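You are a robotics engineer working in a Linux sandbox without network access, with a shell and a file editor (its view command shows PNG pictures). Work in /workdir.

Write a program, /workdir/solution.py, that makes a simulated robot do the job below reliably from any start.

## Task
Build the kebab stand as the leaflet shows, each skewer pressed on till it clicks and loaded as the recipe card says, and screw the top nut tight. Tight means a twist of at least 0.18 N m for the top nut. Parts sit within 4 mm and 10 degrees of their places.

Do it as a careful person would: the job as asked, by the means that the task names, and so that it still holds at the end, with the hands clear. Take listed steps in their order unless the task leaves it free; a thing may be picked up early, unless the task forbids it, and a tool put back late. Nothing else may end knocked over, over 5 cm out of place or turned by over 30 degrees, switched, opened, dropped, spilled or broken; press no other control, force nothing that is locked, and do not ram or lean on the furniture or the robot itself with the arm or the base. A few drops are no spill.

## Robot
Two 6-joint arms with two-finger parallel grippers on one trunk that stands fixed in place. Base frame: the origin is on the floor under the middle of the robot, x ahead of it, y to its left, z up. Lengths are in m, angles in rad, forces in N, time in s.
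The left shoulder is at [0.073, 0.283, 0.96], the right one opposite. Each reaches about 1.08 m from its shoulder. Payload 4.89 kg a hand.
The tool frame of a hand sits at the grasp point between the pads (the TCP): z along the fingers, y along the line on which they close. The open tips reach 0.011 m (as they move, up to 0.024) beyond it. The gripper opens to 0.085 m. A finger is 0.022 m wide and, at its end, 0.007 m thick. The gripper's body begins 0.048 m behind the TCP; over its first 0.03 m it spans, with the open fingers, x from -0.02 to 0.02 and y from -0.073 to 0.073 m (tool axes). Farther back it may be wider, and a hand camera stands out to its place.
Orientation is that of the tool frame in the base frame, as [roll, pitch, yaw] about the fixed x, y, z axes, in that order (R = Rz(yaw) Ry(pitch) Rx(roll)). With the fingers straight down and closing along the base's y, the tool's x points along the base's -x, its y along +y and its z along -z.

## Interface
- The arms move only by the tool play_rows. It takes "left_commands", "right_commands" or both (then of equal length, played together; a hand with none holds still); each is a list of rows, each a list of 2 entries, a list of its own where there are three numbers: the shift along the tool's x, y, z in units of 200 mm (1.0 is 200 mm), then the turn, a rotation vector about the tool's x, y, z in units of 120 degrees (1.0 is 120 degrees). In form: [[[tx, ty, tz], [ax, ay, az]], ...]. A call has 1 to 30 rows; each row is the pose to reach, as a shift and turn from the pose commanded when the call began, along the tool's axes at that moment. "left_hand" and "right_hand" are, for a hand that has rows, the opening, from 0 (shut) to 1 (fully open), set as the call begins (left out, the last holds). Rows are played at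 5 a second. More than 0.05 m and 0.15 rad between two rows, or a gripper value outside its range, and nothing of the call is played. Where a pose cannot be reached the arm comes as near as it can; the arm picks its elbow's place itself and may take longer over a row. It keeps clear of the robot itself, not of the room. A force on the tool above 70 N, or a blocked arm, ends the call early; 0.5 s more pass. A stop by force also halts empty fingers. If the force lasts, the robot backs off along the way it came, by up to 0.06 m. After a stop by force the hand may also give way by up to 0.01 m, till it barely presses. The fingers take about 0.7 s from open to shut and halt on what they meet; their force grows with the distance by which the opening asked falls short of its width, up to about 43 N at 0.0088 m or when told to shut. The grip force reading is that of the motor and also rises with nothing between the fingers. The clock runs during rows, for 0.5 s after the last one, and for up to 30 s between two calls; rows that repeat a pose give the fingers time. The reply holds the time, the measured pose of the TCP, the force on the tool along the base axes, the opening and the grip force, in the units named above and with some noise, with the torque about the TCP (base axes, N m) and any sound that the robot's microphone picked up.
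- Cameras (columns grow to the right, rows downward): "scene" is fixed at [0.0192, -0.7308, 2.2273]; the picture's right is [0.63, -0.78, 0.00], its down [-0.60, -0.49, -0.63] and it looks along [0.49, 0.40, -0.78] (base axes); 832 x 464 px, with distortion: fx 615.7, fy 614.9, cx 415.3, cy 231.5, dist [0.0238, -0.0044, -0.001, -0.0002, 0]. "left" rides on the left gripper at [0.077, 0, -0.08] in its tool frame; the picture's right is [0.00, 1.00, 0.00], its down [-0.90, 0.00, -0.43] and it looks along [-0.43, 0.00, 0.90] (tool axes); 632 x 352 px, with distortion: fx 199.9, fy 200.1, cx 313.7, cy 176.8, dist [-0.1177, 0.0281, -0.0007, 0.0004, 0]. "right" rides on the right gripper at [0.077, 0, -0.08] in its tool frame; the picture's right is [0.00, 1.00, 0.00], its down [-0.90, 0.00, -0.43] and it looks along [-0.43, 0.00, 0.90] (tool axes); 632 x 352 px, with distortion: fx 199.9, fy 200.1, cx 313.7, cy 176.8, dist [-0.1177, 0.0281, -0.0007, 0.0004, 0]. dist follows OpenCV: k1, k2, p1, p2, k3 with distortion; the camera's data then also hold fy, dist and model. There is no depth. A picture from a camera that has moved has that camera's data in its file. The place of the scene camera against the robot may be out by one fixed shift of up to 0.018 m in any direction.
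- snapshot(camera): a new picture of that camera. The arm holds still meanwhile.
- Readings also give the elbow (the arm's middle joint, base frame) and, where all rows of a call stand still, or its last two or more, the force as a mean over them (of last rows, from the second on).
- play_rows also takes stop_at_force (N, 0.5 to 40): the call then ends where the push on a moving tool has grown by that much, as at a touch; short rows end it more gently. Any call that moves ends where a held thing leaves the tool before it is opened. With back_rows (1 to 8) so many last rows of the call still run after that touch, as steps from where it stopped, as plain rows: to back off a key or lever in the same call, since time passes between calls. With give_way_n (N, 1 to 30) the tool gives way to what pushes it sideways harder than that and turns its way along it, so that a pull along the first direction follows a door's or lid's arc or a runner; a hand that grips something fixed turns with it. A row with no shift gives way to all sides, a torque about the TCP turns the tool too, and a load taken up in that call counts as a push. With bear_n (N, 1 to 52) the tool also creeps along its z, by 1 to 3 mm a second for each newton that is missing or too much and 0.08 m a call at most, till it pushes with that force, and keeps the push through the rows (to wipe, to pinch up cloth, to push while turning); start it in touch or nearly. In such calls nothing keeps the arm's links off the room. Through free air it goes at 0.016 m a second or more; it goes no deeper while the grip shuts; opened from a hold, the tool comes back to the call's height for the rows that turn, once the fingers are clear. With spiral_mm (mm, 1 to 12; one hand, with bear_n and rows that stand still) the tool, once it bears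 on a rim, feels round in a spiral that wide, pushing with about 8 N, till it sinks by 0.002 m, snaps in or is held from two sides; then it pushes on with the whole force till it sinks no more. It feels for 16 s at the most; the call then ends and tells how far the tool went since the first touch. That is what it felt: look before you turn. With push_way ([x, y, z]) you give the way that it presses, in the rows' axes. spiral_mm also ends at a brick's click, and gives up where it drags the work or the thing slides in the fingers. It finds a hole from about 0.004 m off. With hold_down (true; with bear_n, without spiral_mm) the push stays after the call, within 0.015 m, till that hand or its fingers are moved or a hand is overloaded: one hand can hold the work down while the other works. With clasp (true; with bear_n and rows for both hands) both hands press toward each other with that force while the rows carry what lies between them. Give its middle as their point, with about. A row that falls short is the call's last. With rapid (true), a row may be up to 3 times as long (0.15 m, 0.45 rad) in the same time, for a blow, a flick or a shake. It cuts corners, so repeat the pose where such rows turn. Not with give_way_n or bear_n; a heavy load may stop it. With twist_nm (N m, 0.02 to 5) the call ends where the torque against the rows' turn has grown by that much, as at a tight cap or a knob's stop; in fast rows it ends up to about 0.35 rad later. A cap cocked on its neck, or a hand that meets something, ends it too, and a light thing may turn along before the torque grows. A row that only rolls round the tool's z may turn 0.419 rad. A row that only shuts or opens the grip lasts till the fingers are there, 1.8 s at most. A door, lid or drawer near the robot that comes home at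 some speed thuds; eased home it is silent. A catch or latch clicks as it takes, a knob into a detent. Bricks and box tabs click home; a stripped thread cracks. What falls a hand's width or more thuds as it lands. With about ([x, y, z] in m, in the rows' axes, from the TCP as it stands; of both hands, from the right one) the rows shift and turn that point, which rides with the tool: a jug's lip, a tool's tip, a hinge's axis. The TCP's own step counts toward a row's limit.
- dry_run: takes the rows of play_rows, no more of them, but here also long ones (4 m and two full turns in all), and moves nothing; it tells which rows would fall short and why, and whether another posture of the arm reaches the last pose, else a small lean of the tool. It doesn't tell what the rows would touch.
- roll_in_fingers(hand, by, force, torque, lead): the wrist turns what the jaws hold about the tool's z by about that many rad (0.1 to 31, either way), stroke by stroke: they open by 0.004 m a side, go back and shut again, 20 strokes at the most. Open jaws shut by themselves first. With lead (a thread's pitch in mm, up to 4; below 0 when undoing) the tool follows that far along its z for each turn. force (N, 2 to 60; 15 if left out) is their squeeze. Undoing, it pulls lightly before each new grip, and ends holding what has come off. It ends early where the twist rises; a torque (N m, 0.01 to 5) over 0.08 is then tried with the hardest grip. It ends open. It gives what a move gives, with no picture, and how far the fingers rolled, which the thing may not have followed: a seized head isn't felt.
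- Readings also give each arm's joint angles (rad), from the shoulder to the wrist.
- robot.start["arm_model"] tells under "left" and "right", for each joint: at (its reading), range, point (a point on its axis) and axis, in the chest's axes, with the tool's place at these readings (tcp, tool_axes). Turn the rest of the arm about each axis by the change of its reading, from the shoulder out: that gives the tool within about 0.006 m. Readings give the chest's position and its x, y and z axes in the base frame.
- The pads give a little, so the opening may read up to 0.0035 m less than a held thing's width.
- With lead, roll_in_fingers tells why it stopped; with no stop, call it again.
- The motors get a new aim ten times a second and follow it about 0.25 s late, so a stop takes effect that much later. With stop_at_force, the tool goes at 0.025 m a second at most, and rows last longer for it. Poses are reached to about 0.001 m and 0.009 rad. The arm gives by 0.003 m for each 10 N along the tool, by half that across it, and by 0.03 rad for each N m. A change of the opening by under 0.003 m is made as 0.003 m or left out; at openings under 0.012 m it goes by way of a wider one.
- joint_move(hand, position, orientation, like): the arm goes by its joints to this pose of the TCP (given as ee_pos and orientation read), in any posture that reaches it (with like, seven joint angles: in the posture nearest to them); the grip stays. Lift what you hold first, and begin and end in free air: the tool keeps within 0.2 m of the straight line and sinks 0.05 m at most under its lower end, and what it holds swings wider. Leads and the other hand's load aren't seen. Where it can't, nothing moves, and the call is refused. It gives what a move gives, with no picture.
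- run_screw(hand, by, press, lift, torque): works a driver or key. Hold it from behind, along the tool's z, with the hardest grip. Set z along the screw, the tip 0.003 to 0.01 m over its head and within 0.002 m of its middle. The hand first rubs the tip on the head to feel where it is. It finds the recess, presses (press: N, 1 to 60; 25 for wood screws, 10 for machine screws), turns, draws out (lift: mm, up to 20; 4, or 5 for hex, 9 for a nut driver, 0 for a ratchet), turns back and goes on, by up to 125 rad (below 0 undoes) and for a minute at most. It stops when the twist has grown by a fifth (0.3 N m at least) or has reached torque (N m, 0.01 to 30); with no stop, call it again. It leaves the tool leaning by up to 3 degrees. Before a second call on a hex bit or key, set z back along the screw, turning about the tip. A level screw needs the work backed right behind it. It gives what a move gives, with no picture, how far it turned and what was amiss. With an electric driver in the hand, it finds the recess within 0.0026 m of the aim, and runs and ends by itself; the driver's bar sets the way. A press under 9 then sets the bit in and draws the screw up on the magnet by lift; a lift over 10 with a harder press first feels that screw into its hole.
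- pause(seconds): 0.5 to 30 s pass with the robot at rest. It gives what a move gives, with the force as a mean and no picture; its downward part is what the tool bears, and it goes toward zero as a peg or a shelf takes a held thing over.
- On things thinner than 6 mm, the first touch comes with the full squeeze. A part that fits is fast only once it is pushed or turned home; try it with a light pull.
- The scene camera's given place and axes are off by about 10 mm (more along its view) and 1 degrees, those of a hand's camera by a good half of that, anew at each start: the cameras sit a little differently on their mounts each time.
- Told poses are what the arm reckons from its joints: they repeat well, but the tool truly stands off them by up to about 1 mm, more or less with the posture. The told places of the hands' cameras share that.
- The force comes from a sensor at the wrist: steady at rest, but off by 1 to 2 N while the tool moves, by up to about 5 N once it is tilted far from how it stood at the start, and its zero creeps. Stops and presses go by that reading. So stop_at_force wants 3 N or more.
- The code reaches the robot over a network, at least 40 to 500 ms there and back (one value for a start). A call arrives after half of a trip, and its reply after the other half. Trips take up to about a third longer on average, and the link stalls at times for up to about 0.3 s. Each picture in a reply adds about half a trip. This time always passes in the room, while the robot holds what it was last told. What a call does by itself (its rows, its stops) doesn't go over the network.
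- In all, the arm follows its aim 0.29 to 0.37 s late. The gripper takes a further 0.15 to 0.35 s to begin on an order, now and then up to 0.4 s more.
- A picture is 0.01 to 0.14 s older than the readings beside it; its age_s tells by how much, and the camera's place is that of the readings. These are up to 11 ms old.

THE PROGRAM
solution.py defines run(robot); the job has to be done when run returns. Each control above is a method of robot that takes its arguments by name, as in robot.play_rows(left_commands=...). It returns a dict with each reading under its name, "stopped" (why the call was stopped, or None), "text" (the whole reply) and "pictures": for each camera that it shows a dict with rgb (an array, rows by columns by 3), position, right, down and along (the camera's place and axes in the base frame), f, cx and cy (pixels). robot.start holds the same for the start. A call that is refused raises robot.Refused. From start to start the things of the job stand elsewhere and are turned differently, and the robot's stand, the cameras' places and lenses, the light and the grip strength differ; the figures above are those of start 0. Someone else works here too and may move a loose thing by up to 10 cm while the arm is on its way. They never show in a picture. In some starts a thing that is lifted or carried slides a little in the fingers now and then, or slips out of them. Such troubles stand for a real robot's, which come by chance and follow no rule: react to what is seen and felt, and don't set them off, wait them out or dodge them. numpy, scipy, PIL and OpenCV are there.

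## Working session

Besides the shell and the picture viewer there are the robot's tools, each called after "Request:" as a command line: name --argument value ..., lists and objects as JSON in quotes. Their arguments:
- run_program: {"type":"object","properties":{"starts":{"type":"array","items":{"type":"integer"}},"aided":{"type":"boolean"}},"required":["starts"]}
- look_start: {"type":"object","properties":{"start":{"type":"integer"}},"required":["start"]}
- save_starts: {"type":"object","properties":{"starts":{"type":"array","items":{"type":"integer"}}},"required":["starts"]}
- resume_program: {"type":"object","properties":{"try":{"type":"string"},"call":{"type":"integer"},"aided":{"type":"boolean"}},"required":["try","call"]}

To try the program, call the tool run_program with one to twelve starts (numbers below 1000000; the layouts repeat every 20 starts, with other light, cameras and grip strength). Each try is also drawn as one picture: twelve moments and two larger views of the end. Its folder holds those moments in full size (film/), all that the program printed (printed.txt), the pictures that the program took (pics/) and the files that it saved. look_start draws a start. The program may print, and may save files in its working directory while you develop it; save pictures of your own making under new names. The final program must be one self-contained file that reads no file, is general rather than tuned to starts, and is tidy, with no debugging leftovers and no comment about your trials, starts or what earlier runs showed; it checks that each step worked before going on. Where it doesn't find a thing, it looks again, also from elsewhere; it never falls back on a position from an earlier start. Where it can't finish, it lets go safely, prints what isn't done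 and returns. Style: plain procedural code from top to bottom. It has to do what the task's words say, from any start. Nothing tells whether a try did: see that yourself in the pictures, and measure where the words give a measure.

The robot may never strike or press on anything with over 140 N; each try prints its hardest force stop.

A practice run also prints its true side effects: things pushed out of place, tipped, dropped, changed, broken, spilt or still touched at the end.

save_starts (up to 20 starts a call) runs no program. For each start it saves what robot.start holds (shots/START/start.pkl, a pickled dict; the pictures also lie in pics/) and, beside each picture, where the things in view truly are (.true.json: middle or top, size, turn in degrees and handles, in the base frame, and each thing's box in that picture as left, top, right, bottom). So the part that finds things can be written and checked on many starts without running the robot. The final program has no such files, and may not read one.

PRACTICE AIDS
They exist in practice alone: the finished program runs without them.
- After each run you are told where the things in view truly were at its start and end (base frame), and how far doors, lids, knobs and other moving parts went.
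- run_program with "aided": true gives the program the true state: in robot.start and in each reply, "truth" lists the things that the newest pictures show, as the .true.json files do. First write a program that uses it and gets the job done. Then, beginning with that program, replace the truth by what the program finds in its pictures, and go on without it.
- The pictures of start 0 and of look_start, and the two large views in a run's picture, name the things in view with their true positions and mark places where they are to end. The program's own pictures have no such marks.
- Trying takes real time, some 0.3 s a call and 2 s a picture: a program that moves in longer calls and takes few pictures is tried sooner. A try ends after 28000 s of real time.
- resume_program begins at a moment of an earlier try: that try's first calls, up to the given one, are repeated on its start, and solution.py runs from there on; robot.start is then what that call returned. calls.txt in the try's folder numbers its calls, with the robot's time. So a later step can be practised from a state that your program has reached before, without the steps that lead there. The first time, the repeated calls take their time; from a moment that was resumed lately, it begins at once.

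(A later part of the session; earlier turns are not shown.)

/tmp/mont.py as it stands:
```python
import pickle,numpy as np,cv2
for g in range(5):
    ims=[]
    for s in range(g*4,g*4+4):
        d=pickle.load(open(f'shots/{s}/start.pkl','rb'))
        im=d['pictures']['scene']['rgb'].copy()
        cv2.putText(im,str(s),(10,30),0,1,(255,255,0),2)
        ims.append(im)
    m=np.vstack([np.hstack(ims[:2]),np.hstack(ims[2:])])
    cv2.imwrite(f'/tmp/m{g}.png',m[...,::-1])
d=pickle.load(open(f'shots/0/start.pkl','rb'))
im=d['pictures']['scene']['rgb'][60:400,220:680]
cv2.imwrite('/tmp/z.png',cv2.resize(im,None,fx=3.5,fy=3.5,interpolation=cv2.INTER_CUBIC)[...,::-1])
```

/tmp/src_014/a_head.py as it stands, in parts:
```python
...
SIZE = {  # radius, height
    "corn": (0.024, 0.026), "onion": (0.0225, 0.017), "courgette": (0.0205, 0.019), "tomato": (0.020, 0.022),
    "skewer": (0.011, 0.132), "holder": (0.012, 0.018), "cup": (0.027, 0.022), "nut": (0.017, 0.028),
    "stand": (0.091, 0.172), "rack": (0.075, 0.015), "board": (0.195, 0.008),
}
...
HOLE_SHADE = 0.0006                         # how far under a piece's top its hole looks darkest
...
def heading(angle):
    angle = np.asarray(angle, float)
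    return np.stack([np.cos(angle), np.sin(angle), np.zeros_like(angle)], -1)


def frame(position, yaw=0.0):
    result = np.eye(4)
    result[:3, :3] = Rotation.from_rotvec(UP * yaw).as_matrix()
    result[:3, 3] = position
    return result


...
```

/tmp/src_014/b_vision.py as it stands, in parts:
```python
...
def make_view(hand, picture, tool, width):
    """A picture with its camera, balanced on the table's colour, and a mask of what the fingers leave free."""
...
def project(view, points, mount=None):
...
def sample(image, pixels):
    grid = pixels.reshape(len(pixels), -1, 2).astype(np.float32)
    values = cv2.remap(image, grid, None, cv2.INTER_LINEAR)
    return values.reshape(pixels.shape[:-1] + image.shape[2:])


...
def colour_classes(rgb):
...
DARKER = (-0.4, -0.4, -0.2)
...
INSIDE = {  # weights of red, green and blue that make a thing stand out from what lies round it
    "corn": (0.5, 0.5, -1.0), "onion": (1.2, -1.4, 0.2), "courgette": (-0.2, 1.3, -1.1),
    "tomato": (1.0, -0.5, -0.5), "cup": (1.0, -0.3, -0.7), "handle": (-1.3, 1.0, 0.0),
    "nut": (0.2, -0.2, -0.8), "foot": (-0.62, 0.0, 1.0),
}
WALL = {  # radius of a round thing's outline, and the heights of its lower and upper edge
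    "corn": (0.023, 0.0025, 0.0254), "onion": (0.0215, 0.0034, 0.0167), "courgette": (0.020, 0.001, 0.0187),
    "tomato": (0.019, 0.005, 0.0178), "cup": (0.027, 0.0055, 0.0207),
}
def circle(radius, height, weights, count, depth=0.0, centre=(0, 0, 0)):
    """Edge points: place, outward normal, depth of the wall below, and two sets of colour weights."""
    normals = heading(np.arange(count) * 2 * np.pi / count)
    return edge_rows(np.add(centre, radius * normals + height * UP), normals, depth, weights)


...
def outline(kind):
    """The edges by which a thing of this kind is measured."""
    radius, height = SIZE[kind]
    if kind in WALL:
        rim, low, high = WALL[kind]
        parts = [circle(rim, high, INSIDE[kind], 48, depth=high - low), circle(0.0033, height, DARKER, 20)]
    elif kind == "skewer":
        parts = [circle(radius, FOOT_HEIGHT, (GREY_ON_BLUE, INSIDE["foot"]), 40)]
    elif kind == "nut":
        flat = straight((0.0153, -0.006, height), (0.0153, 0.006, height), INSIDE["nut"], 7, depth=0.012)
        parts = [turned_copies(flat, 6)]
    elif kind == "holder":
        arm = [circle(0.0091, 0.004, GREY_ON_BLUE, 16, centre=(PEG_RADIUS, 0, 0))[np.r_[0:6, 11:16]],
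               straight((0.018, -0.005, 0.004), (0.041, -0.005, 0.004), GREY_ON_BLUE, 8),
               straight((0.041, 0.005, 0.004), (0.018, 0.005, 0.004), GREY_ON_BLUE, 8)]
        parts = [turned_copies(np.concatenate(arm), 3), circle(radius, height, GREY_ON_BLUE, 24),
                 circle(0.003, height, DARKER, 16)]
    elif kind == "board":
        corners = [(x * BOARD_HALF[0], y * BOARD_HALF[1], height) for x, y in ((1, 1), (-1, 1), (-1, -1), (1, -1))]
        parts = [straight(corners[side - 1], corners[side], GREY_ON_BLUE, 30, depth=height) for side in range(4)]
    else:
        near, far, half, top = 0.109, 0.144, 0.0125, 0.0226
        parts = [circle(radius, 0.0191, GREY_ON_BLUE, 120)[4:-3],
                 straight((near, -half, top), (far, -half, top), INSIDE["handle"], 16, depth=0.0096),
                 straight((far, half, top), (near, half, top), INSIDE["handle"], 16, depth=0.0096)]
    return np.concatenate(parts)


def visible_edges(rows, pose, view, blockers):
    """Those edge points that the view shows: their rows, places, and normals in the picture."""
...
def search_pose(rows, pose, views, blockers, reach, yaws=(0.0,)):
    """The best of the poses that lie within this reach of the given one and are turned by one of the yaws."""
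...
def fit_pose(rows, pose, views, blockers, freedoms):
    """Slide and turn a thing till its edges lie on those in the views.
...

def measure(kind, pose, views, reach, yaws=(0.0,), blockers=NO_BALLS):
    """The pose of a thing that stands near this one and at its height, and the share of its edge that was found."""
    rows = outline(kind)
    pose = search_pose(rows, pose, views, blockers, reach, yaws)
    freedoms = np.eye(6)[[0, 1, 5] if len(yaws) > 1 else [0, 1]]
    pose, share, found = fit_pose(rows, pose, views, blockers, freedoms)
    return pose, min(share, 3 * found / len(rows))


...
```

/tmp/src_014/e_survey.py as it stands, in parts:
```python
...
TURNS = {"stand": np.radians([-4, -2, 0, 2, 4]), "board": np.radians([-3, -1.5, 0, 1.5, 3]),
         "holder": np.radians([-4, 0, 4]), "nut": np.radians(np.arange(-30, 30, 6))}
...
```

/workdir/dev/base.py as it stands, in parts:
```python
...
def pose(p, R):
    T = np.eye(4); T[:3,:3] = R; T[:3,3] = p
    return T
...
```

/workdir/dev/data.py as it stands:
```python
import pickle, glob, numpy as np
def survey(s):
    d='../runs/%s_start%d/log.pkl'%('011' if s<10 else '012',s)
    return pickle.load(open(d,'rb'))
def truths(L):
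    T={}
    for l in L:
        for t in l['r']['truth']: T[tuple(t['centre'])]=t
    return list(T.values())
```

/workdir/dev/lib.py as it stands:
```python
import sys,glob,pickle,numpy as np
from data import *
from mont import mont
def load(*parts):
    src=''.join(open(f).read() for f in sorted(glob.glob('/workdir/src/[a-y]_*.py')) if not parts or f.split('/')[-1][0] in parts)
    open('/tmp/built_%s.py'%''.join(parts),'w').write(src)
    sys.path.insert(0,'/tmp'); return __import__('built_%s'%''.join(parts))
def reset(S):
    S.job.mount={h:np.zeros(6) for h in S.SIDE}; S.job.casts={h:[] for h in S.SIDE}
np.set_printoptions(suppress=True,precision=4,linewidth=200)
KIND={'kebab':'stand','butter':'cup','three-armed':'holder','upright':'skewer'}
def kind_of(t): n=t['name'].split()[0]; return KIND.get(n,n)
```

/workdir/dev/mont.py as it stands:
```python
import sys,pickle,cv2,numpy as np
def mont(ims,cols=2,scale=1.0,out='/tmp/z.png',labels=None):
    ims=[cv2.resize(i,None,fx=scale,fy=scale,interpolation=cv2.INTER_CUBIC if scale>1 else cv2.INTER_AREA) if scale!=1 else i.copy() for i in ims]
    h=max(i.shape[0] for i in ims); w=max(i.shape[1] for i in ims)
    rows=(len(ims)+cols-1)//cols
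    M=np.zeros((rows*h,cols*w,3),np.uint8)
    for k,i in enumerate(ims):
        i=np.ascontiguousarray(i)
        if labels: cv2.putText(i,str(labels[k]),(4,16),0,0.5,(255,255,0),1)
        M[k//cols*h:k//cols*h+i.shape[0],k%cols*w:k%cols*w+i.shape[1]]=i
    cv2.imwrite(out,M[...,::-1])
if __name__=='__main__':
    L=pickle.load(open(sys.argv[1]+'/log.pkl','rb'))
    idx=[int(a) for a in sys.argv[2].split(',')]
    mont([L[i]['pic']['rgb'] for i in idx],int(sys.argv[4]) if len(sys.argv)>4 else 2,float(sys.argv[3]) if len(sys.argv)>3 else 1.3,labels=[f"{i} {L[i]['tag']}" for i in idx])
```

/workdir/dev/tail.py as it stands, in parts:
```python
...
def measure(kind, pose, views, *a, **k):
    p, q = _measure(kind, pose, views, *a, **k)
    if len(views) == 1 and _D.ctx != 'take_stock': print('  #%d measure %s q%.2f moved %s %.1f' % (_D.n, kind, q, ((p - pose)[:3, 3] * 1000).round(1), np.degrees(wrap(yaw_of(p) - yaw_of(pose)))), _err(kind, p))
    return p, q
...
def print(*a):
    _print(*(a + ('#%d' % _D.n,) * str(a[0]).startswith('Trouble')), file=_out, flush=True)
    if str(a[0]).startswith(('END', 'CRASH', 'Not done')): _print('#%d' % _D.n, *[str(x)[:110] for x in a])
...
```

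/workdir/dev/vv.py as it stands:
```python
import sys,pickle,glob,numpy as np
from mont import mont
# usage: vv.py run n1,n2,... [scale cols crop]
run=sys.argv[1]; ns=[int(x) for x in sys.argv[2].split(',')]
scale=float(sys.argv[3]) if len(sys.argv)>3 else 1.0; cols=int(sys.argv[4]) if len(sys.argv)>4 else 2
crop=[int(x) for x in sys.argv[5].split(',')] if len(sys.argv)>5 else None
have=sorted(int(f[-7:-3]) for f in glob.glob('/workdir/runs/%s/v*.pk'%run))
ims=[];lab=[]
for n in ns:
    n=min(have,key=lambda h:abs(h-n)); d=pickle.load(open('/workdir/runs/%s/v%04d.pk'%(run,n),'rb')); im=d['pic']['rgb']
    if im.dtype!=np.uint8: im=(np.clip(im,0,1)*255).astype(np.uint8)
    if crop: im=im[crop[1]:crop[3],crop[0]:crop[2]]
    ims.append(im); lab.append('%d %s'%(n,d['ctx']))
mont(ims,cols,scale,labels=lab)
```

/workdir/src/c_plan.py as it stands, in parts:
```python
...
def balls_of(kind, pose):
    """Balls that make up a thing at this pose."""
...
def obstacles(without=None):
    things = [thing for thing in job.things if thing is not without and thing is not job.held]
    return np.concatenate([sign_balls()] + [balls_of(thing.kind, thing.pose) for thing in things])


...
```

View /tmp/z.png

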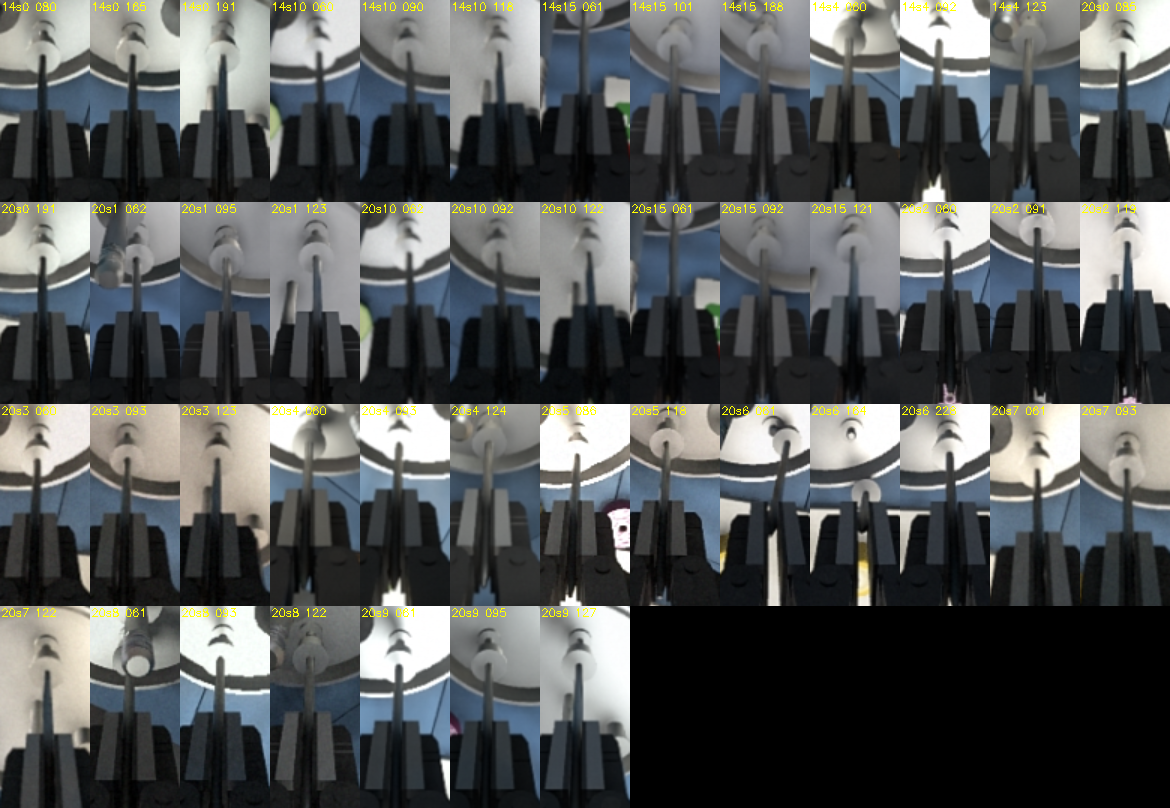

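```bash
cd /workdir/runs; for s in 1 4 7 10; do echo "== $s"; sed -n '/TAKE nut/,$p' 020_start$s/log.txt | grep -vE "hand=|  #[0-9]+ t[0-9]+ [lr]  \[.*[0-9]  $" | sed -E 's/STOP  the (.{12}).*/STOP \1/; s/ w 0.0[0-9]+//' | cut -c1-135 | awk 'NR<=1 || /stop=4/ && n++>0 || /twist/ && (++m<=2 || /STOP|bear/) || /bear|END/' | head -40; grep -c twist 020_start$s/log.txt; done
```

```text
== 1
#505 real 1087 TAKE nut [ 0.784 -0.474  0.74 ] right tilt 0 yaw 26 -> 20 stand rel 0.900 cost 0.5
  #523 t910 r stop=4 [ 0.7836 -0.111   0.9378] F [0.0, -0.2, 0.5] Tz 0.01 44.0 STOP force on the
  #524 t917 r twist=0.1 [ 0.7823 -0.1116  0.9378] F [1.5, -2.6, 0.3] Tz 0.04 44.4  
  #529 t933 r twist=0.1 [ 0.7823 -0.1114  0.9374] F [-0.9, -4.5, 2.7] Tz 0.06 44.8  
  #614 t1186 r twist=0.1 [ 0.7833 -0.1098  0.9348] F [0.0, 1.9, 0.3] Tz -0.12 45.1 STOP torque grew 
  #619 t1197 r bear=12 push= [ 0.7832 -0.1106  0.9316] F [-3.1, 2.2, 13.3] Tz 0.0 45.2  
  #620 t1200 r twist=0.28 bear=12 push= [ 0.7832 -0.1105  0.9316] F [0.7, 1.3, 0.6] Tz -0.18 44.9 STOP torque grew 
END real 1897 ALL IN PLACE
20
== 4
#665 real 1484 TAKE nut [ 0.736 -0.443  0.74 ] right tilt 0 yaw 104 -> 120 stand rel 0.900 cost 0.9
  #683 t1358 r stop=4 [ 0.7481 -0.0167  0.9376] F [-0.1, 0.2, -1.1] Tz 0.02 36.6 STOP force on the
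  #684 t1364 r twist=0.1 [ 0.7473 -0.0166  0.9375] F [2.0, -1.8, -1.3] Tz 0.03 36.7  
  #689 t1379 r twist=0.1 [ 0.7471 -0.0166  0.9372] F [1.6, -2.7, -1.1] Tz 0.02 36.7  
  #769 t1621 r twist=0.1 [ 0.7463 -0.0159  0.9315] F [-1.3, 0.3, -1.5] Tz -0.1 36.4 STOP torque grew 
  #774 t1632 r bear=12 push= [ 0.7478 -0.0168  0.9318] F [-2.9, -1.7, 11.1] Tz 0.02 36.7  
  #775 t1638 r twist=0.28 bear=12 push= [ 0.7476 -0.0168  0.9318] F [-1.7, -0.5, -0.6] Tz -0.06 36.3 STOP torque grew 
END real 2269 ALL IN PLACE
19
== 7
#525 real 1297 TAKE nut [ 0.76  -0.678  0.74 ] right tilt 0 yaw 58 -> 60 stand rel 0.900 cost 0.4
  #543 t1092 r stop=4 [ 0.7339 -0.1759  0.9409] F [-1.9, 0.9, -0.3] Tz -0.01 32.3 STOP force on the
  #544 t1098 r twist=0.1 [ 0.733  -0.1763  0.9429] F [0.9, -0.4, -0.1] Tz -0.02 32.1  
  #549 t1113 r twist=0.1 [ 0.7333 -0.1754  0.94  ] F [2.0, -2.6, -0.2] Tz 0.01 33.0  
  #634 t1380 r twist=0.1 [ 0.734  -0.1748  0.9351] F [0.9, -0.6, 0.8] Tz -0.12 33.0 STOP torque grew 
  #639 t1392 r bear=12 push= [ 0.7335 -0.1762  0.9347] F [-1.7, -0.4, 12.8] Tz -0.02 32.7  
  #640 t1399 r twist=0.28 bear=12 push= [ 0.7334 -0.176   0.9347] F [-0.2, -0.1, 1.1] Tz -0.24 33.5 STOP torque grew 
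END real 2116 ALL IN PLACE
20
== 10
#638 real 1555 TAKE nut [ 0.729 -0.439  0.74 ] right tilt 0 yaw 69 -> 70 stand rel 0.900 cost 0.6
  #656 t1398 r stop=4 [ 0.7899 -0.02    0.938 ] F [-0.2, 0.6, -0.6] Tz 0.0 34.0 STOP force on the
  #657 t1404 r twist=0.1 [ 0.7896 -0.0207  0.9381] F [3.1, 2.9, -0.9] Tz 0.01 33.8  
  #662 t1421 r twist=0.1 [ 0.789  -0.0198  0.9373] F [1.8, 3.1, -1.1] Tz 0.03 34.2  
  #742 t1686 r twist=0.1 [ 0.7897 -0.0217  0.931 ] F [0.1, -0.5, -0.2] Tz -0.14 33.4 STOP torque grew 
  #747 t1698 r bear=12 push= [ 0.7896 -0.0199  0.9325] F [-4.3, 1.4, 11.9] Tz -0.03 33.9  
  #748 t1705 r twist=0.28 bear=12 push= [ 0.7898 -0.0199  0.9324] F [-1.1, 1.7, 0.3] Tz -0.11 33.6 STOP torque grew 
END real 2456 ALL IN PLACE
19
```

```bash
cd /workdir/runs; sed -n '/TAKE nut/,$p' 020_start1/log.txt | grep -E "twist|bear" | sed -E 's/STOP  the (.{12}).*/STOP \1/; s/ w 0.0[0-9]+//' | cut -c1-110; sed -n '/#614/,$p' 020_start1/log.txt | cut -c1-120; echo; sed -n '/#624/,$p' 020_start7/log.txt | cut -c1-120; python3 - <<'E'
import pickle,glob,numpy as np
for s in (1,4,7,10):
    for f in sorted(glob.glob('/workdir/runs/020_start%d/v*.pk'%s))[-3:]:
        d=pickle.load(open(f,'rb')); print(s,f[-8:],d['ctx'],[(t['name'][:6],t['centre'],t['yaw'],t['tilt']) for t in d['truth'] if t['name'][:3] in ('keb','but')])
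E
```

```text
  #524 t917 r twist=0.1 [ 0.7823 -0.1116  0.9378] F [1.5, -2.6, 0.3] Tz 0.04 44.4  
  #529 t933 r twist=0.1 [ 0.7823 -0.1114  0.9374] F [-0.9, -4.5, 2.7] Tz 0.06 44.8  
  #534 t948 r twist=0.1 [ 0.7821 -0.1108  0.9368] F [-1.9, -3.9, 0.9] Tz 0.04 44.1  
  #539 t964 r twist=0.1 [ 0.7827 -0.1103  0.936 ] F [-1.0, 0.5, -0.2] Tz 0.03 45.4  
  #544 t979 r twist=0.1 [ 0.7836 -0.1107  0.9368] F [3.6, 3.2, 2.8] Tz 0.06 44.6  
  #549 t993 r twist=0.1 [ 0.784  -0.1114  0.9344] F [1.7, -2.2, -5.8] Tz 0.04 44.7  
  #554 t1007 r twist=0.1 [ 0.7839 -0.11    0.938 ] F [4.6, -1.0, 5.5] Tz 0.04 44.9  
  #559 t1024 r twist=0.1 [ 0.7833 -0.1094  0.9317] F [1.3, -1.1, -9.2] Tz 0.05 44.1  
  #564 t1038 r twist=0.1 [ 0.7827 -0.1107  0.9385] F [-0.2, 1.8, 7.3] Tz 0.05 44.4  
  #569 t1053 r twist=0.1 [ 0.7839 -0.111   0.9303] F [0.0, 0.6, -12.1] Tz 0.02 44.3  
  #574 t1067 r twist=0.1 [ 0.7844 -0.1099  0.9384] F [3.1, -1.2, 8.2] Tz 0.05 45.0  
  #579 t1082 r twist=0.1 [ 0.7832 -0.1097  0.9295] F [0.8, 0.2, -12.3] Tz 0.01 45.1  
  #584 t1097 r twist=0.1 [ 0.7824 -0.1113  0.9376] F [-2.1, -5.8, 7.6] Tz 0.03 44.7  
  #589 t1111 r twist=0.1 [ 0.7829 -0.1099  0.9297] F [0.8, -0.5, -8.3] Tz 0.01 44.8  
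  #594 t1126 r twist=0.1 [ 0.7839 -0.1099  0.9363] F [2.5, 4.4, 6.8] Tz 0.04 45.0  
  #599 t1142 r twist=0.1 [ 0.7839 -0.1112  0.9285] F [-1.1, -0.1, -9.9] Tz 0.03 45.1  
  #604 t1157 r twist=0.1 [ 0.7834 -0.1112  0.9359] F [-1.3, -5.6, 7.6] Tz 0.05 44.9  
  #609 t1171 r twist=0.1 [ 0.7832 -0.1097  0.9282] F [-0.6, 0.0, -9.2] Tz 0.04 44.8  
  #614 t1186 r twist=0.1 [ 0.7833 -0.1098  0.9348] F [0.0, 1.9, 0.3] Tz -0.12 45.1 STOP torque grew 
  #619 t1197 r bear=12 push= [ 0.7832 -0.1106  0.9316] F [-3.1, 2.2, 13.3] Tz 0.0 45.2  
  #620 t1200 r twist=0.28 bear=12 push= [ 0.7832 -0.1105  0.9316] F [0.7, 1.3, 0.6] Tz -0.18 44.9 STOP torque 
  #614 t1186 r twist=0.1 [ 0.7833 -0.1098  0.9348] F [0.0, 1.9, 0.3] Tz -0.12 w 0.0335 45.1 STOP  the torque grew by the
  #615 t1187 r hand=0.553 [ 0.7833 -0.1098  0.9348] F [0.1, 0.3, -0.2] Tz 0.02 w 0.0468 0.0  
  #617 t1194 r hand=0.0 [ 0.7832 -0.1105  0.9316] F [-1.4, 2.4, 0.7] Tz 0.01 w 0.0335 44.6  
  #618 t1195 r  [ 0.7832 -0.1105  0.9316] F [-1.5, 2.3, 0.8] Tz 0.02 w 0.0335 45.3  
  #619 t1197 r bear=12 push= [ 0.7832 -0.1106  0.9316] F [-3.1, 2.2, 13.3] Tz 0.0 w 0.0335 45.2  
  #620 t1200 r twist=0.28 bear=12 push= [ 0.7832 -0.1105  0.9316] F [0.7, 1.3, 0.6] Tz -0.18 w 0.0335 44.9 STOP  the tor
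  #621 t1201 r hand=0.553 [ 0.7832 -0.1105  0.9316] F [0.3, 0.5, 0.1] Tz 0.0 w 0.0468 0.0  
END real 1897 ALL IN PLACE

  #624 t1349 r twist=0.1 [ 0.7342 -0.1754  0.9355] F [-0.2, -0.3, -0.2] Tz 0.01 w 0.034 32.9  
  #625 t1351 r hand=0.553 [ 0.7342 -0.1753  0.9354] F [0.4, -0.6, 0.1] Tz -0.02 w 0.0473 0.0  
  #627 t1358 r hand=0.0 [ 0.7328 -0.1765  0.935 ] F [0.7, -0.4, 1.2] Tz -0.03 w 0.0337 33.4  
  #628 t1360 r  [ 0.7328 -0.1765  0.935 ] F [0.7, -0.5, 1.1] Tz -0.03 w 0.0337 32.8  
  #629 t1365 r twist=0.1 [ 0.7337 -0.174   0.9346] F [2.0, 0.8, 0.7] Tz 0.01 w 0.0337 32.7  
  #630 t1366 r hand=0.553 [ 0.7329 -0.1746  0.9347] F [0.8, -0.4, 0.0] Tz -0.03 w 0.0467 0.1  
  #632 t1373 r hand=0.0 [ 0.7338 -0.1761  0.9353] F [-0.1, -0.2, 0.6] Tz -0.01 w 0.0337 32.6  
  #633 t1375 r  [ 0.7338 -0.1761  0.9353] F [-0.1, -0.3, 0.8] Tz -0.05 w 0.0337 32.5  
  #634 t1380 r twist=0.1 [ 0.734  -0.1748  0.9351] F [0.9, -0.6, 0.8] Tz -0.12 w 0.0337 33.0 STOP  the torque grew by th
  #635 t1382 r hand=0.553 [ 0.734  -0.1748  0.9351] F [0.1, -0.9, 0.0] Tz -0.02 w 0.0473 0.1  
  #637 t1388 r hand=0.0 [ 0.7335 -0.1762  0.9347] F [0.7, 0.3, 1.0] Tz -0.01 w 0.034 33.2  
  #638 t1390 r  [ 0.7335 -0.1762  0.9347] F [0.6, 0.0, 1.0] Tz -0.01 w 0.034 33.6  
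  #639 t1392 r bear=12 push= [ 0.7335 -0.1762  0.9347] F [-1.7, -0.4, 12.8] Tz -0.02 w 0.034 32.7  
  #640 t1399 r twist=0.28 bear=12 push= [ 0.7334 -0.176   0.9347] F [-0.2, -0.1, 1.1] Tz -0.24 w 0.034 33.5 STOP  the to
  #641 t1400 r hand=0.553 [ 0.7334 -0.176   0.9347] F [-0.2, -0.2, -0.3] Tz -0.01 w 0.0473 0.0  
END real 2116 ALL IN PLACE
1 v0516.pk take [('kebab ', [0.755, -0.115, 0.826], -172.0, 0), ('butter', [0.783, -0.112, 0.889], -59.0, 0)]
1 v0519.pk thread [('kebab ', [0.755, -0.115, 0.826], -172.0, 0), ('butter', [0.783, -0.112, 0.889], -59.0, 0)]
1 v0623.pk fit_on [('kebab ', [0.787, -0.081, 0.826], 84.0, 0), ('butter', [0.784, -0.11, 0.889], -164.0, 0)]
4 v0676.pk take [('kebab ', [0.778, -0.019, 0.826], -5.0, 0), ('butter', [0.749, -0.017, 0.889], -49.0, 0)]
4 v0679.pk thread [('kebab ', [0.778, -0.019, 0.826], -5.0, 0), ('butter', [0.749, -0.017, 0.889], -49.0, 0)]
4 v0778.pk fit_on [('kebab ', [0.776, -0.021, 0.826], -10.0, 0), ('butter', [0.748, -0.017, 0.889], -54.0, 0)]
7 v0536.pk take [('kebab ', [0.734, -0.205, 0.826], -89.0, 0), ('butter', [0.734, -0.175, 0.889], -138.0, 0)]
7 v0539.pk thread [('kebab ', [0.734, -0.205, 0.826], -89.0, 0), ('butter', [0.734, -0.175, 0.889], -138.0, 0)]
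7 v0643.pk fit_on [('kebab ', [0.733, -0.205, 0.826], -93.0, 0), ('butter', [0.734, -0.176, 0.889], -142.0, 0)]
10 v0649.pk take [('kebab ', [0.79, -0.049, 0.826], -90.0, 0), ('butter', [0.79, -0.021, 0.889], -178.0, 0)]
10 v0652.pk thread [('kebab ', [0.79, -0.049, 0.826], -90.0, 0), ('butter', [0.79, -0.021, 0.889], -178.0, 0)]
10 v0751.pk fit_on [('kebab ', [0.788, -0.05, 0.826], -93.0, 0), ('butter', [0.79, -0.021, 0.889], 179.0, 0)]
```

```bash
cd /workdir/runs; sed -n '/#549/,/#569/p' 020_start1/log.txt | cut -c1-120; sed -n '/#523/,/#534/p' 020_start1/log.txt | cut -c1-120;
```

```text
  #549 t993 r twist=0.1 [ 0.784  -0.1114  0.9344] F [1.7, -2.2, -5.8] Tz 0.04 w 0.0335 44.7  
  #550 t995 r hand=0.553 [ 0.7841 -0.1116  0.9343] F [0.4, 0.1, 0.2] Tz 0.01 w 0.0468 0.0  
  #552 t1001 r hand=0.0 [ 0.7828 -0.1116  0.9382] F [0.9, -2.3, 1.7] Tz 0.02 w 0.0335 43.7  
  #553 t1002 r  [ 0.7827 -0.1116  0.9382] F [1.0, -2.0, 1.8] Tz 0.02 w 0.0335 45.1  
  #554 t1007 r twist=0.1 [ 0.7839 -0.11    0.938 ] F [4.6, -1.0, 5.5] Tz 0.04 w 0.0335 44.9  
  #555 t1010 r hand=0.553 [ 0.7839 -0.11    0.938 ] F [0.1, 0.6, 0.0] Tz 0.01 w 0.0468 0.1  
  #557 t1016 r hand=0.0 [ 0.7825 -0.111   0.9321] F [0.2, -2.3, 0.8] Tz 0.01 w 0.0335 45.1  
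  #558 t1017 r  [ 0.7825 -0.111   0.9321] F [-0.2, -2.6, 0.8] Tz 0.01 w 0.0335 44.8  
  #559 t1024 r twist=0.1 [ 0.7833 -0.1094  0.9317] F [1.3, -1.1, -9.2] Tz 0.05 w 0.0335 44.1  
  #560 t1026 r hand=0.553 [ 0.7834 -0.1094  0.9318] F [0.4, 0.5, 0.1] Tz 0.02 w 0.0468 0.0  
  #562 t1032 r hand=0.0 [ 0.7828 -0.1107  0.9389] F [0.0, 2.6, 1.4] Tz -0.01 w 0.0335 44.7  
  #563 t1033 r  [ 0.7828 -0.1107  0.9389] F [1.1, 2.6, 1.0] Tz 0.02 w 0.0335 44.9  
  #564 t1038 r twist=0.1 [ 0.7827 -0.1107  0.9385] F [-0.2, 1.8, 7.3] Tz 0.05 w 0.0335 44.4  
  #565 t1039 r hand=0.553 [ 0.7826 -0.1108  0.9386] F [0.5, 0.2, -0.2] Tz 0.02 w 0.0468 0.0  
  #567 t1046 r hand=0.0 [ 0.7833 -0.1104  0.9304] F [0.3, 0.6, -0.1] Tz 0.01 w 0.0332 44.6  
  #568 t1047 r  [ 0.7833 -0.1104  0.9304] F [-0.1, 0.3, 0.0] Tz 0.01 w 0.0332 44.4  
  #569 t1053 r twist=0.1 [ 0.7839 -0.111   0.9303] F [0.0, 0.6, -12.1] Tz 0.02 w 0.0332 44.3  
  #523 t910 r stop=4 [ 0.7836 -0.111   0.9378] F [0.0, -0.2, 0.5] Tz 0.01 w 0.0335 44.0 STOP  the force on the tool chan
#523 real 1124 SCREW_TIGHT 
  #524 t917 r twist=0.1 [ 0.7823 -0.1116  0.9378] F [1.5, -2.6, 0.3] Tz 0.04 w 0.0335 44.4  
  #525 t918 r hand=0.553 [ 0.7822 -0.1105  0.9375] F [0.0, 0.0, -0.2] Tz 0.03 w 0.0468 0.2  
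  #527 t924 r hand=0.0 [ 0.7832 -0.1114  0.9379] F [0.5, -1.7, 0.6] Tz 0.0 w 0.0335 44.9  
  #528 t926 r  [ 0.7832 -0.1114  0.9379] F [0.1, -1.8, 0.4] Tz -0.01 w 0.0335 44.4  
  #529 t933 r twist=0.1 [ 0.7823 -0.1114  0.9374] F [-0.9, -4.5, 2.7] Tz 0.06 w 0.0335 44.8  
  #530 t935 r hand=0.553 [ 0.7822 -0.1115  0.9374] F [0.4, 0.0, 0.5] Tz 0.03 w 0.0471 0.1  
  #532 t942 r hand=0.0 [ 0.7842 -0.1101  0.937 ] F [0.7, -2.4, 1.6] Tz 0.02 w 0.0335 44.3  
  #533 t943 r  [ 0.7842 -0.1101  0.937 ] F [0.6, -2.6, 1.5] Tz 0.02 w 0.0335 44.0  
  #534 t948 r twist=0.1 [ 0.7821 -0.1108  0.9368] F [-1.9, -3.9, 0.9] Tz 0.04 w 0.0335 44.1  
```

```bash
cd /workdir/dev; cat > g1.py <<'E'
from lib import *
S=load(); J=S.job
import collections
def view_of(d):
    vars(J).update(d['job']); return S.make_view(d['hand'],d['pic'],d['tool'],d['width'])
rows=collections.defaultdict(list)
for run in sorted(glob.glob('/workdir/runs/020_start*')):
    fs=sorted(glob.glob(run+'/v*.pk')); ds=[pickle.load(open(f,'rb')) for f in fs]
    for i,d in enumerate(ds):
        if d['ctx']=='take' and d['job']['held'] and d['job']['held'].kind!='skewer':
            k=d['job']['held'].kind; g=ds[i-1]; h=ds[i-2]
            if k in('nut','holder'): continue
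            v=view_of(g); tool=g['tool']
            t=min([t for t in g['truth'] if kind_of(t)==k],key=lambda t:np.linalg.norm(t['centre']-tool[:3,3]))
            if t['tilt']>3: continue
            th=min([x for x in J.things if x.kind==k],key=lambda x:np.linalg.norm(x.pose[:3,3]-tool[:3,3]))
            ax=np.array([S.heading(J.pose[g['hand']][3]),S.heading(J.pose[g['hand']][3]+np.pi/2)])
            e=lambda p:ax@(p[:3,3]-t['centre'])*1000
            cur=tool@d['job']['grasp']
            B=S.obstacles(th); R=S.outline(k)
            hole=S.fit_pose(R[48:],S.search_pose(R[48:],th.pose,[v],B,0.004),[v],B,np.eye(6)[:2])[0]
            rim=S.fit_pose(R[:48],S.search_pose(R[:48],th.pose,[v],B,0.004),[v],B,np.eye(6)[:2])[0]
            rows[k].append([*e(th.pose),*e(cur),*e(hole),*e(rim),(ax@(tool[:3,3]-t['centre']))[1]*1000])
            if np.abs(e(cur)).max()>1.7: print(run[-7:],g['n'],k,np.round(rows[k][-1],1))
for k,r in rows.items():
    r=np.array(r); print(k,len(r),'hover, cur, hole, rim, tcp_y\n mean',r.mean(0).round(1),'\n std ',r.std(0).round(1),'\n max ',abs(r).max(0).round(1))
E
OMP_NUM_THREADS=1 python3 g1.py
```

```text
start10 397 tomato [ 1.  -0.4  2.2  0.4  0.3  0.2  2.6  0.5 -0.1]
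_start7 340 tomato [ 1.2 -0.1  2.5  0.6 -0.1  0.5  3.5  0.5 -0.1]
_start9 332 tomato [ 0.8  0.3  1.8  1.1 -0.   1.2  1.9  0.8  0.4]
_start9 429 tomato [ 0.6  0.8  1.9  0.9 -0.6  0.9  3.   1.9  0.4]
courgette 27 hover, cur, hole, rim, tcp_y
 mean [ 0.1  0.  -0.1  0.5 -0.5  0.4  0.3  0.4 -0.1] 
 std  [0.4 0.5 0.5 0.5 0.5 0.4 0.5 0.4 0.4] 
 max  [0.9 1.2 1.3 1.4 1.6 1.2 1.3 1.2 1.1]
corn 19 hover, cur, hole, rim, tcp_y
 mean [-0.4 -0.1 -0.4  0.4 -0.5  0.3 -0.3  0.4 -0.1] 
 std  [0.5 0.4 0.5 0.5 0.5 0.4 0.5 0.5 0.4] 
 max  [1.5 0.7 1.4 1.  1.6 0.9 1.2 1.1 1. ]
onion 26 hover, cur, hole, rim, tcp_y
 mean [-0.1 -0.2 -0.3  0.3 -0.5  0.2 -0.1  0.2 -0.1] 
 std  [0.6 0.6 0.7 0.6 0.6 0.7 0.7 0.6 0.5] 
 max  [1.2 1.7 1.7 1.5 1.8 1.6 1.3 1.6 1.3]
tomato 18 hover, cur, hole, rim, tcp_y
 mean [ 0.3  0.1  1.1  0.5 -0.5  0.6  1.5  0.6  0.1] 
 std  [0.6 0.6 0.7 0.4 0.5 0.4 0.9 0.5 0.3] 
 max  [1.2 1.4 2.5 1.3 1.4 1.2 3.5 1.9 0.8]
cup 4 hover, cur, hole, rim, tcp_y
 mean [ 0.5  0.2  0.7  0.6  0.8  0.6  0.6  1.  -0. ] 
 std  [0.7 0.3 0.6 0.2 0.6 0.2 0.7 0.5 0.2] 
 max  [1.8 0.7 1.4 0.9 1.4 0.9 1.7 1.7 0.3]
```

```bash
cd /workdir/dev; cat > g2.py <<'E'
from lib import *
S=load(); J=S.job
import collections
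def view_of(d):
    vars(J).update(d['job']); return S.make_view(d['hand'],d['pic'],d['tool'],d['width'])
rows=collections.defaultdict(list)
def mk(nr,nh,wall=None):
    def outline(kind):
        rim,low,high=(wall or {}).get(kind,S.WALL[kind])
        return np.concatenate([S.circle(rim,high,S.INSIDE[kind],nr,depth=high-low),S.circle(0.0033,S.SIZE[kind][1]-S.HOLE_SHADE,S.DARKER,nh)])
    return outline
V={'48/20':mk(48,20),'32/32':mk(32,32),'24/40':mk(24,40),'32/32w':mk(32,32,{'tomato':(0.0185,0.003,0.0198)})}
for run in sorted(glob.glob('/workdir/runs/020_start*')):
    fs=sorted(glob.glob(run+'/v*.pk')); ds=[pickle.load(open(f,'rb')) for f in fs]
    for i,d in enumerate(ds):
        if d['ctx']=='take' and d['job']['held'] and d['job']['held'].kind in S.FOODS:
            k=d['job']['held'].kind
            for nm,g in (('hover',ds[i-2]),('grip',ds[i-1])):
                v=view_of(g); tool=g['tool']
                t=min([t for t in g['truth'] if kind_of(t)==k],key=lambda t:np.linalg.norm(t['centre']-tool[:3,3]))
                if t['tilt']>3: break
                th=min([x for x in J.things if x.kind==k],key=lambda x:np.linalg.norm(x.pose[:3,3]-tool[:3,3]))
                ax=np.array([S.heading(J.pose[g['hand']][3]),S.heading(J.pose[g['hand']][3]+np.pi/2)])
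                r=[]
                for o in V.values():
                    S.outline=o; p,q=S.measure(k,th.pose,[v],0.008 if nm=='hover' else 0.004,(0.0,),S.obstacles(th)); r+=[*(ax@(p[:3,3]-t['centre'])*1000),q]
                rows[k,nm].append(r)
print(list(V))
for k,r in sorted(rows.items()):
    r=np.array(r).reshape(len(r),-1,3); print('%-9s %-5s'%k,' | '.join('%4.1f±%.1f<%.1f %4.1f±%.1f q%.2f'%(x[:,0].mean(),x[:,0].std(),abs(x[:,0]).max(),x[:,1].mean(),x[:,1].std(),x[:,2].min()) for x in r.transpose(1,0,2)))
E
OMP_NUM_THREADS=1 python3 g2.py
```

```text
['48/20', '32/32', '24/40', '32/32w']
corn      grip  -0.1±0.5<1.1  0.4±0.4 q0.80 | -0.0±0.5<0.8  0.4±0.4 q0.70 |  0.0±0.5<0.8  0.4±0.4 q0.68 | -0.0±0.5<0.8  0.4±0.4 q0.70
corn      hover -0.2±0.5<1.0  0.2±0.5 q0.95 | -0.1±0.5<0.9  0.2±0.5 q0.95 | -0.1±0.5<0.8  0.2±0.5 q0.94 | -0.1±0.5<0.9  0.2±0.5 q0.95
courgette grip   0.1±0.4<1.1  0.4±0.4 q0.67 |  0.0±0.4<1.1  0.4±0.4 q0.73 |  0.0±0.4<1.0  0.4±0.4 q0.73 |  0.0±0.4<1.1  0.4±0.4 q0.73
courgette hover  0.2±0.4<0.9  0.2±0.5 q0.77 |  0.1±0.4<1.0  0.2±0.5 q0.83 |  0.0±0.4<1.0  0.2±0.5 q0.85 |  0.1±0.4<1.0  0.2±0.5 q0.83
onion     grip  -0.1±0.6<1.3  0.3±0.5 q0.59 | -0.1±0.6<1.3  0.3±0.6 q0.59 | -0.1±0.6<1.3  0.3±0.6 q0.60 | -0.1±0.6<1.3  0.3±0.6 q0.59
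onion     hover -0.1±0.4<1.2  0.1±0.5 q0.80 | -0.1±0.4<1.3  0.1±0.5 q0.76 | -0.1±0.4<1.3  0.1±0.5 q0.68 | -0.1±0.4<1.3  0.1±0.5 q0.76
tomato    grip   1.2±0.8<3.2  0.6±0.5 q0.54 |  0.8±0.8<2.9  0.6±0.5 q0.55 |  0.4±0.7<2.2  0.6±0.5 q0.57 |  0.4±0.7<2.0  0.5±0.5 q0.56
tomato    hover  0.2±0.6<1.3  0.3±0.2 q0.87 |  0.1±0.6<1.2  0.3±0.3 q0.78 |  0.1±0.6<1.1  0.3±0.3 q0.78 | -0.2±0.5<1.2  0.3±0.3 q0.83
```

```bash
cd /workdir; python3 - <<'E'
import re
p='src/b_vision.py'; s=open(p).read()
s=s.replace('''"tomato": (0.019, 0.005, 0.0178)''','''"tomato": (0.0185, 0.003, 0.0198)''')
s=s.replace('''parts = [circle(rim, high, INSIDE[kind], 48, depth=high - low), circle(0.0033, height, DARKER, 20)]''','''parts = [circle(rim, high, INSIDE[kind], 32, depth=high - low), circle(0.0033, height - HOLE_SHADE, DARKER, 36)]''')
s=s.replace("found\n\n\n\ndef measure","found\n\n\ndef measure")
open(p,'w').write(s)
E
cd dev; cat > g3.py <<'E'
from lib import *
S=load(); J=S.job
import collections
def view_of(d):
    vars(J).update(d['job']); return S.make_view(d['hand'],d['pic'],d['tool'],d['width'])
def rimshare(k,pose,v,B):
    R=S.outline(k); R=R[:32] if k in S.WALL else R
    p,q,f=S.fit_pose(R,S.search_pose(R,pose,[v],B,0.002),[v],B,np.eye(6)[:2]); return min(q,3*f/len(R))*(np.linalg.norm((p-pose)[:3,3])<0.004)
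def colour(k,pose,v,B):
    r,h=S.SIZE[k]; R=np.concatenate([S.circle(x*r,h,S.DARKER,24) for x in (0.55,0.75)])
    _,pts,_=S.visible_edges(R,pose,v,B)
    return S.colour_classes(S.sample(v.rgb,S.project(v,pts)))[k].mean() if len(pts) else -1
rows=collections.defaultdict(list); ims=[]
for run in sorted(glob.glob('/workdir/runs/020_start*')):
    prev=set()
    for f in sorted(glob.glob(run+'/v*.pk')):
        d=pickle.load(open(f,'rb'))
        if d['ctx']!='fit_on': continue
        v=view_of(d); th=min([t for t in J.things if t.placed and t.kind!='stand'],key=lambda t:np.linalg.norm(t.pose[:3,3]-d['tool'][:3,3]))
        k=th.kind; B=np.concatenate([S.balls_of(t.kind,t.pose) for t in J.things if t is not th]); up=S.frame([0,0,S.SIZE[k][1]])@th.pose
        if k in S.FOODS:
            o=[x for x in S.FOODS if x!=k]
            rows[k].append([rimshare(k,th.pose,v,B),colour(k,th.pose,v,B),max(rimshare(x,up,v,B) for x in o),max(colour(x,up,v,B) for x in o),rimshare(k,up,v,B),colour(k,up,v,B)])
        else: rows[k].append([rimshare(k,th.pose,v,B),S.measure(k,th.pose,[v],0.002,S.TURNS.get(k,(0.,)),B)[1],rimshare(k,up,v,B)])
for k,r in rows.items():
    r=np.array(r); print(k,len(r),'min',r.min(0).round(2),'med',np.median(r,0).round(2),'max',r.max(0).round(2))
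E
OMP_NUM_THREADS=1 python3 g3.py; python3 vv.py 020_start7 $(grep -h "FIT_ON" ../runs/020_start7/log.txt | sed -E 's/#([0-9]+).*/\1/' | sed -n '2p;5p;8p;11p;14p;16,18p' | tr '\n' ',')643 2 3 220,90,410,260
```

```text
Traceback (most recent call last):
  File "/workdir/dev/g3.py", line 23, in <module>
    rows[k].append([rimshare(k,th.pose,v,B),colour(k,th.pose,v,B),max(rimshare(x,up,v,B) for x in o),max(colour(x,up,v,B) for x in o),rimshare(k,up,v,B),colour(k,up,v,B)])
                                            ~~~~~~^^^^^^^^^^^^^^^
  File "/workdir/dev/g3.py", line 12, in colour
    return S.colour_classes(S.sample(v.rgb,S.project(v,pts)))[k].mean() if len(pts) else -1
           ~~~~~~~~~~~~~~~~^^^^^^^^^^^^^^^^^^^^^^^^^^^^^^^^^^
  File "/tmp/built_.py", line 175, in colour_classes
    hue, saturation, value = np.moveaxis(cv2.cvtColor(rgb, cv2.COLOR_RGB2HSV), -1, 0)
                                         ~~~~~~~~~~~~^^^^^^^^^^^^^^^^^^^^^^^^
cv2.error: OpenCV(4.12.0) /io/opencv/modules/imgproc/src/color.simd_helpers.hpp:92: error: (-15:Bad number of channels) in function 'cv::impl::{anonymous}::CvtHelper<VScn, VDcn, VDepth, sizePolicy>::CvtHelper(cv::InputArray, cv::OutputArray, int) [with VScn = cv::impl::{anonymous}::Set<3, 4>; VDcn = cv::impl::{anonymous}::Set<3>; VDepth = cv::impl::{anonymous}::Set<0, 5>; cv::impl::{anonymous}::SizePolicy sizePolicy = cv::impl::<unnamed>::NONE; cv::InputArray = const cv::_InputArray&; cv::OutputArray = const cv::_OutputArray&]'
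> Invalid number of channels in input image:
>     'VScn::contains(scn)'
> where
>     'scn' is 1
```

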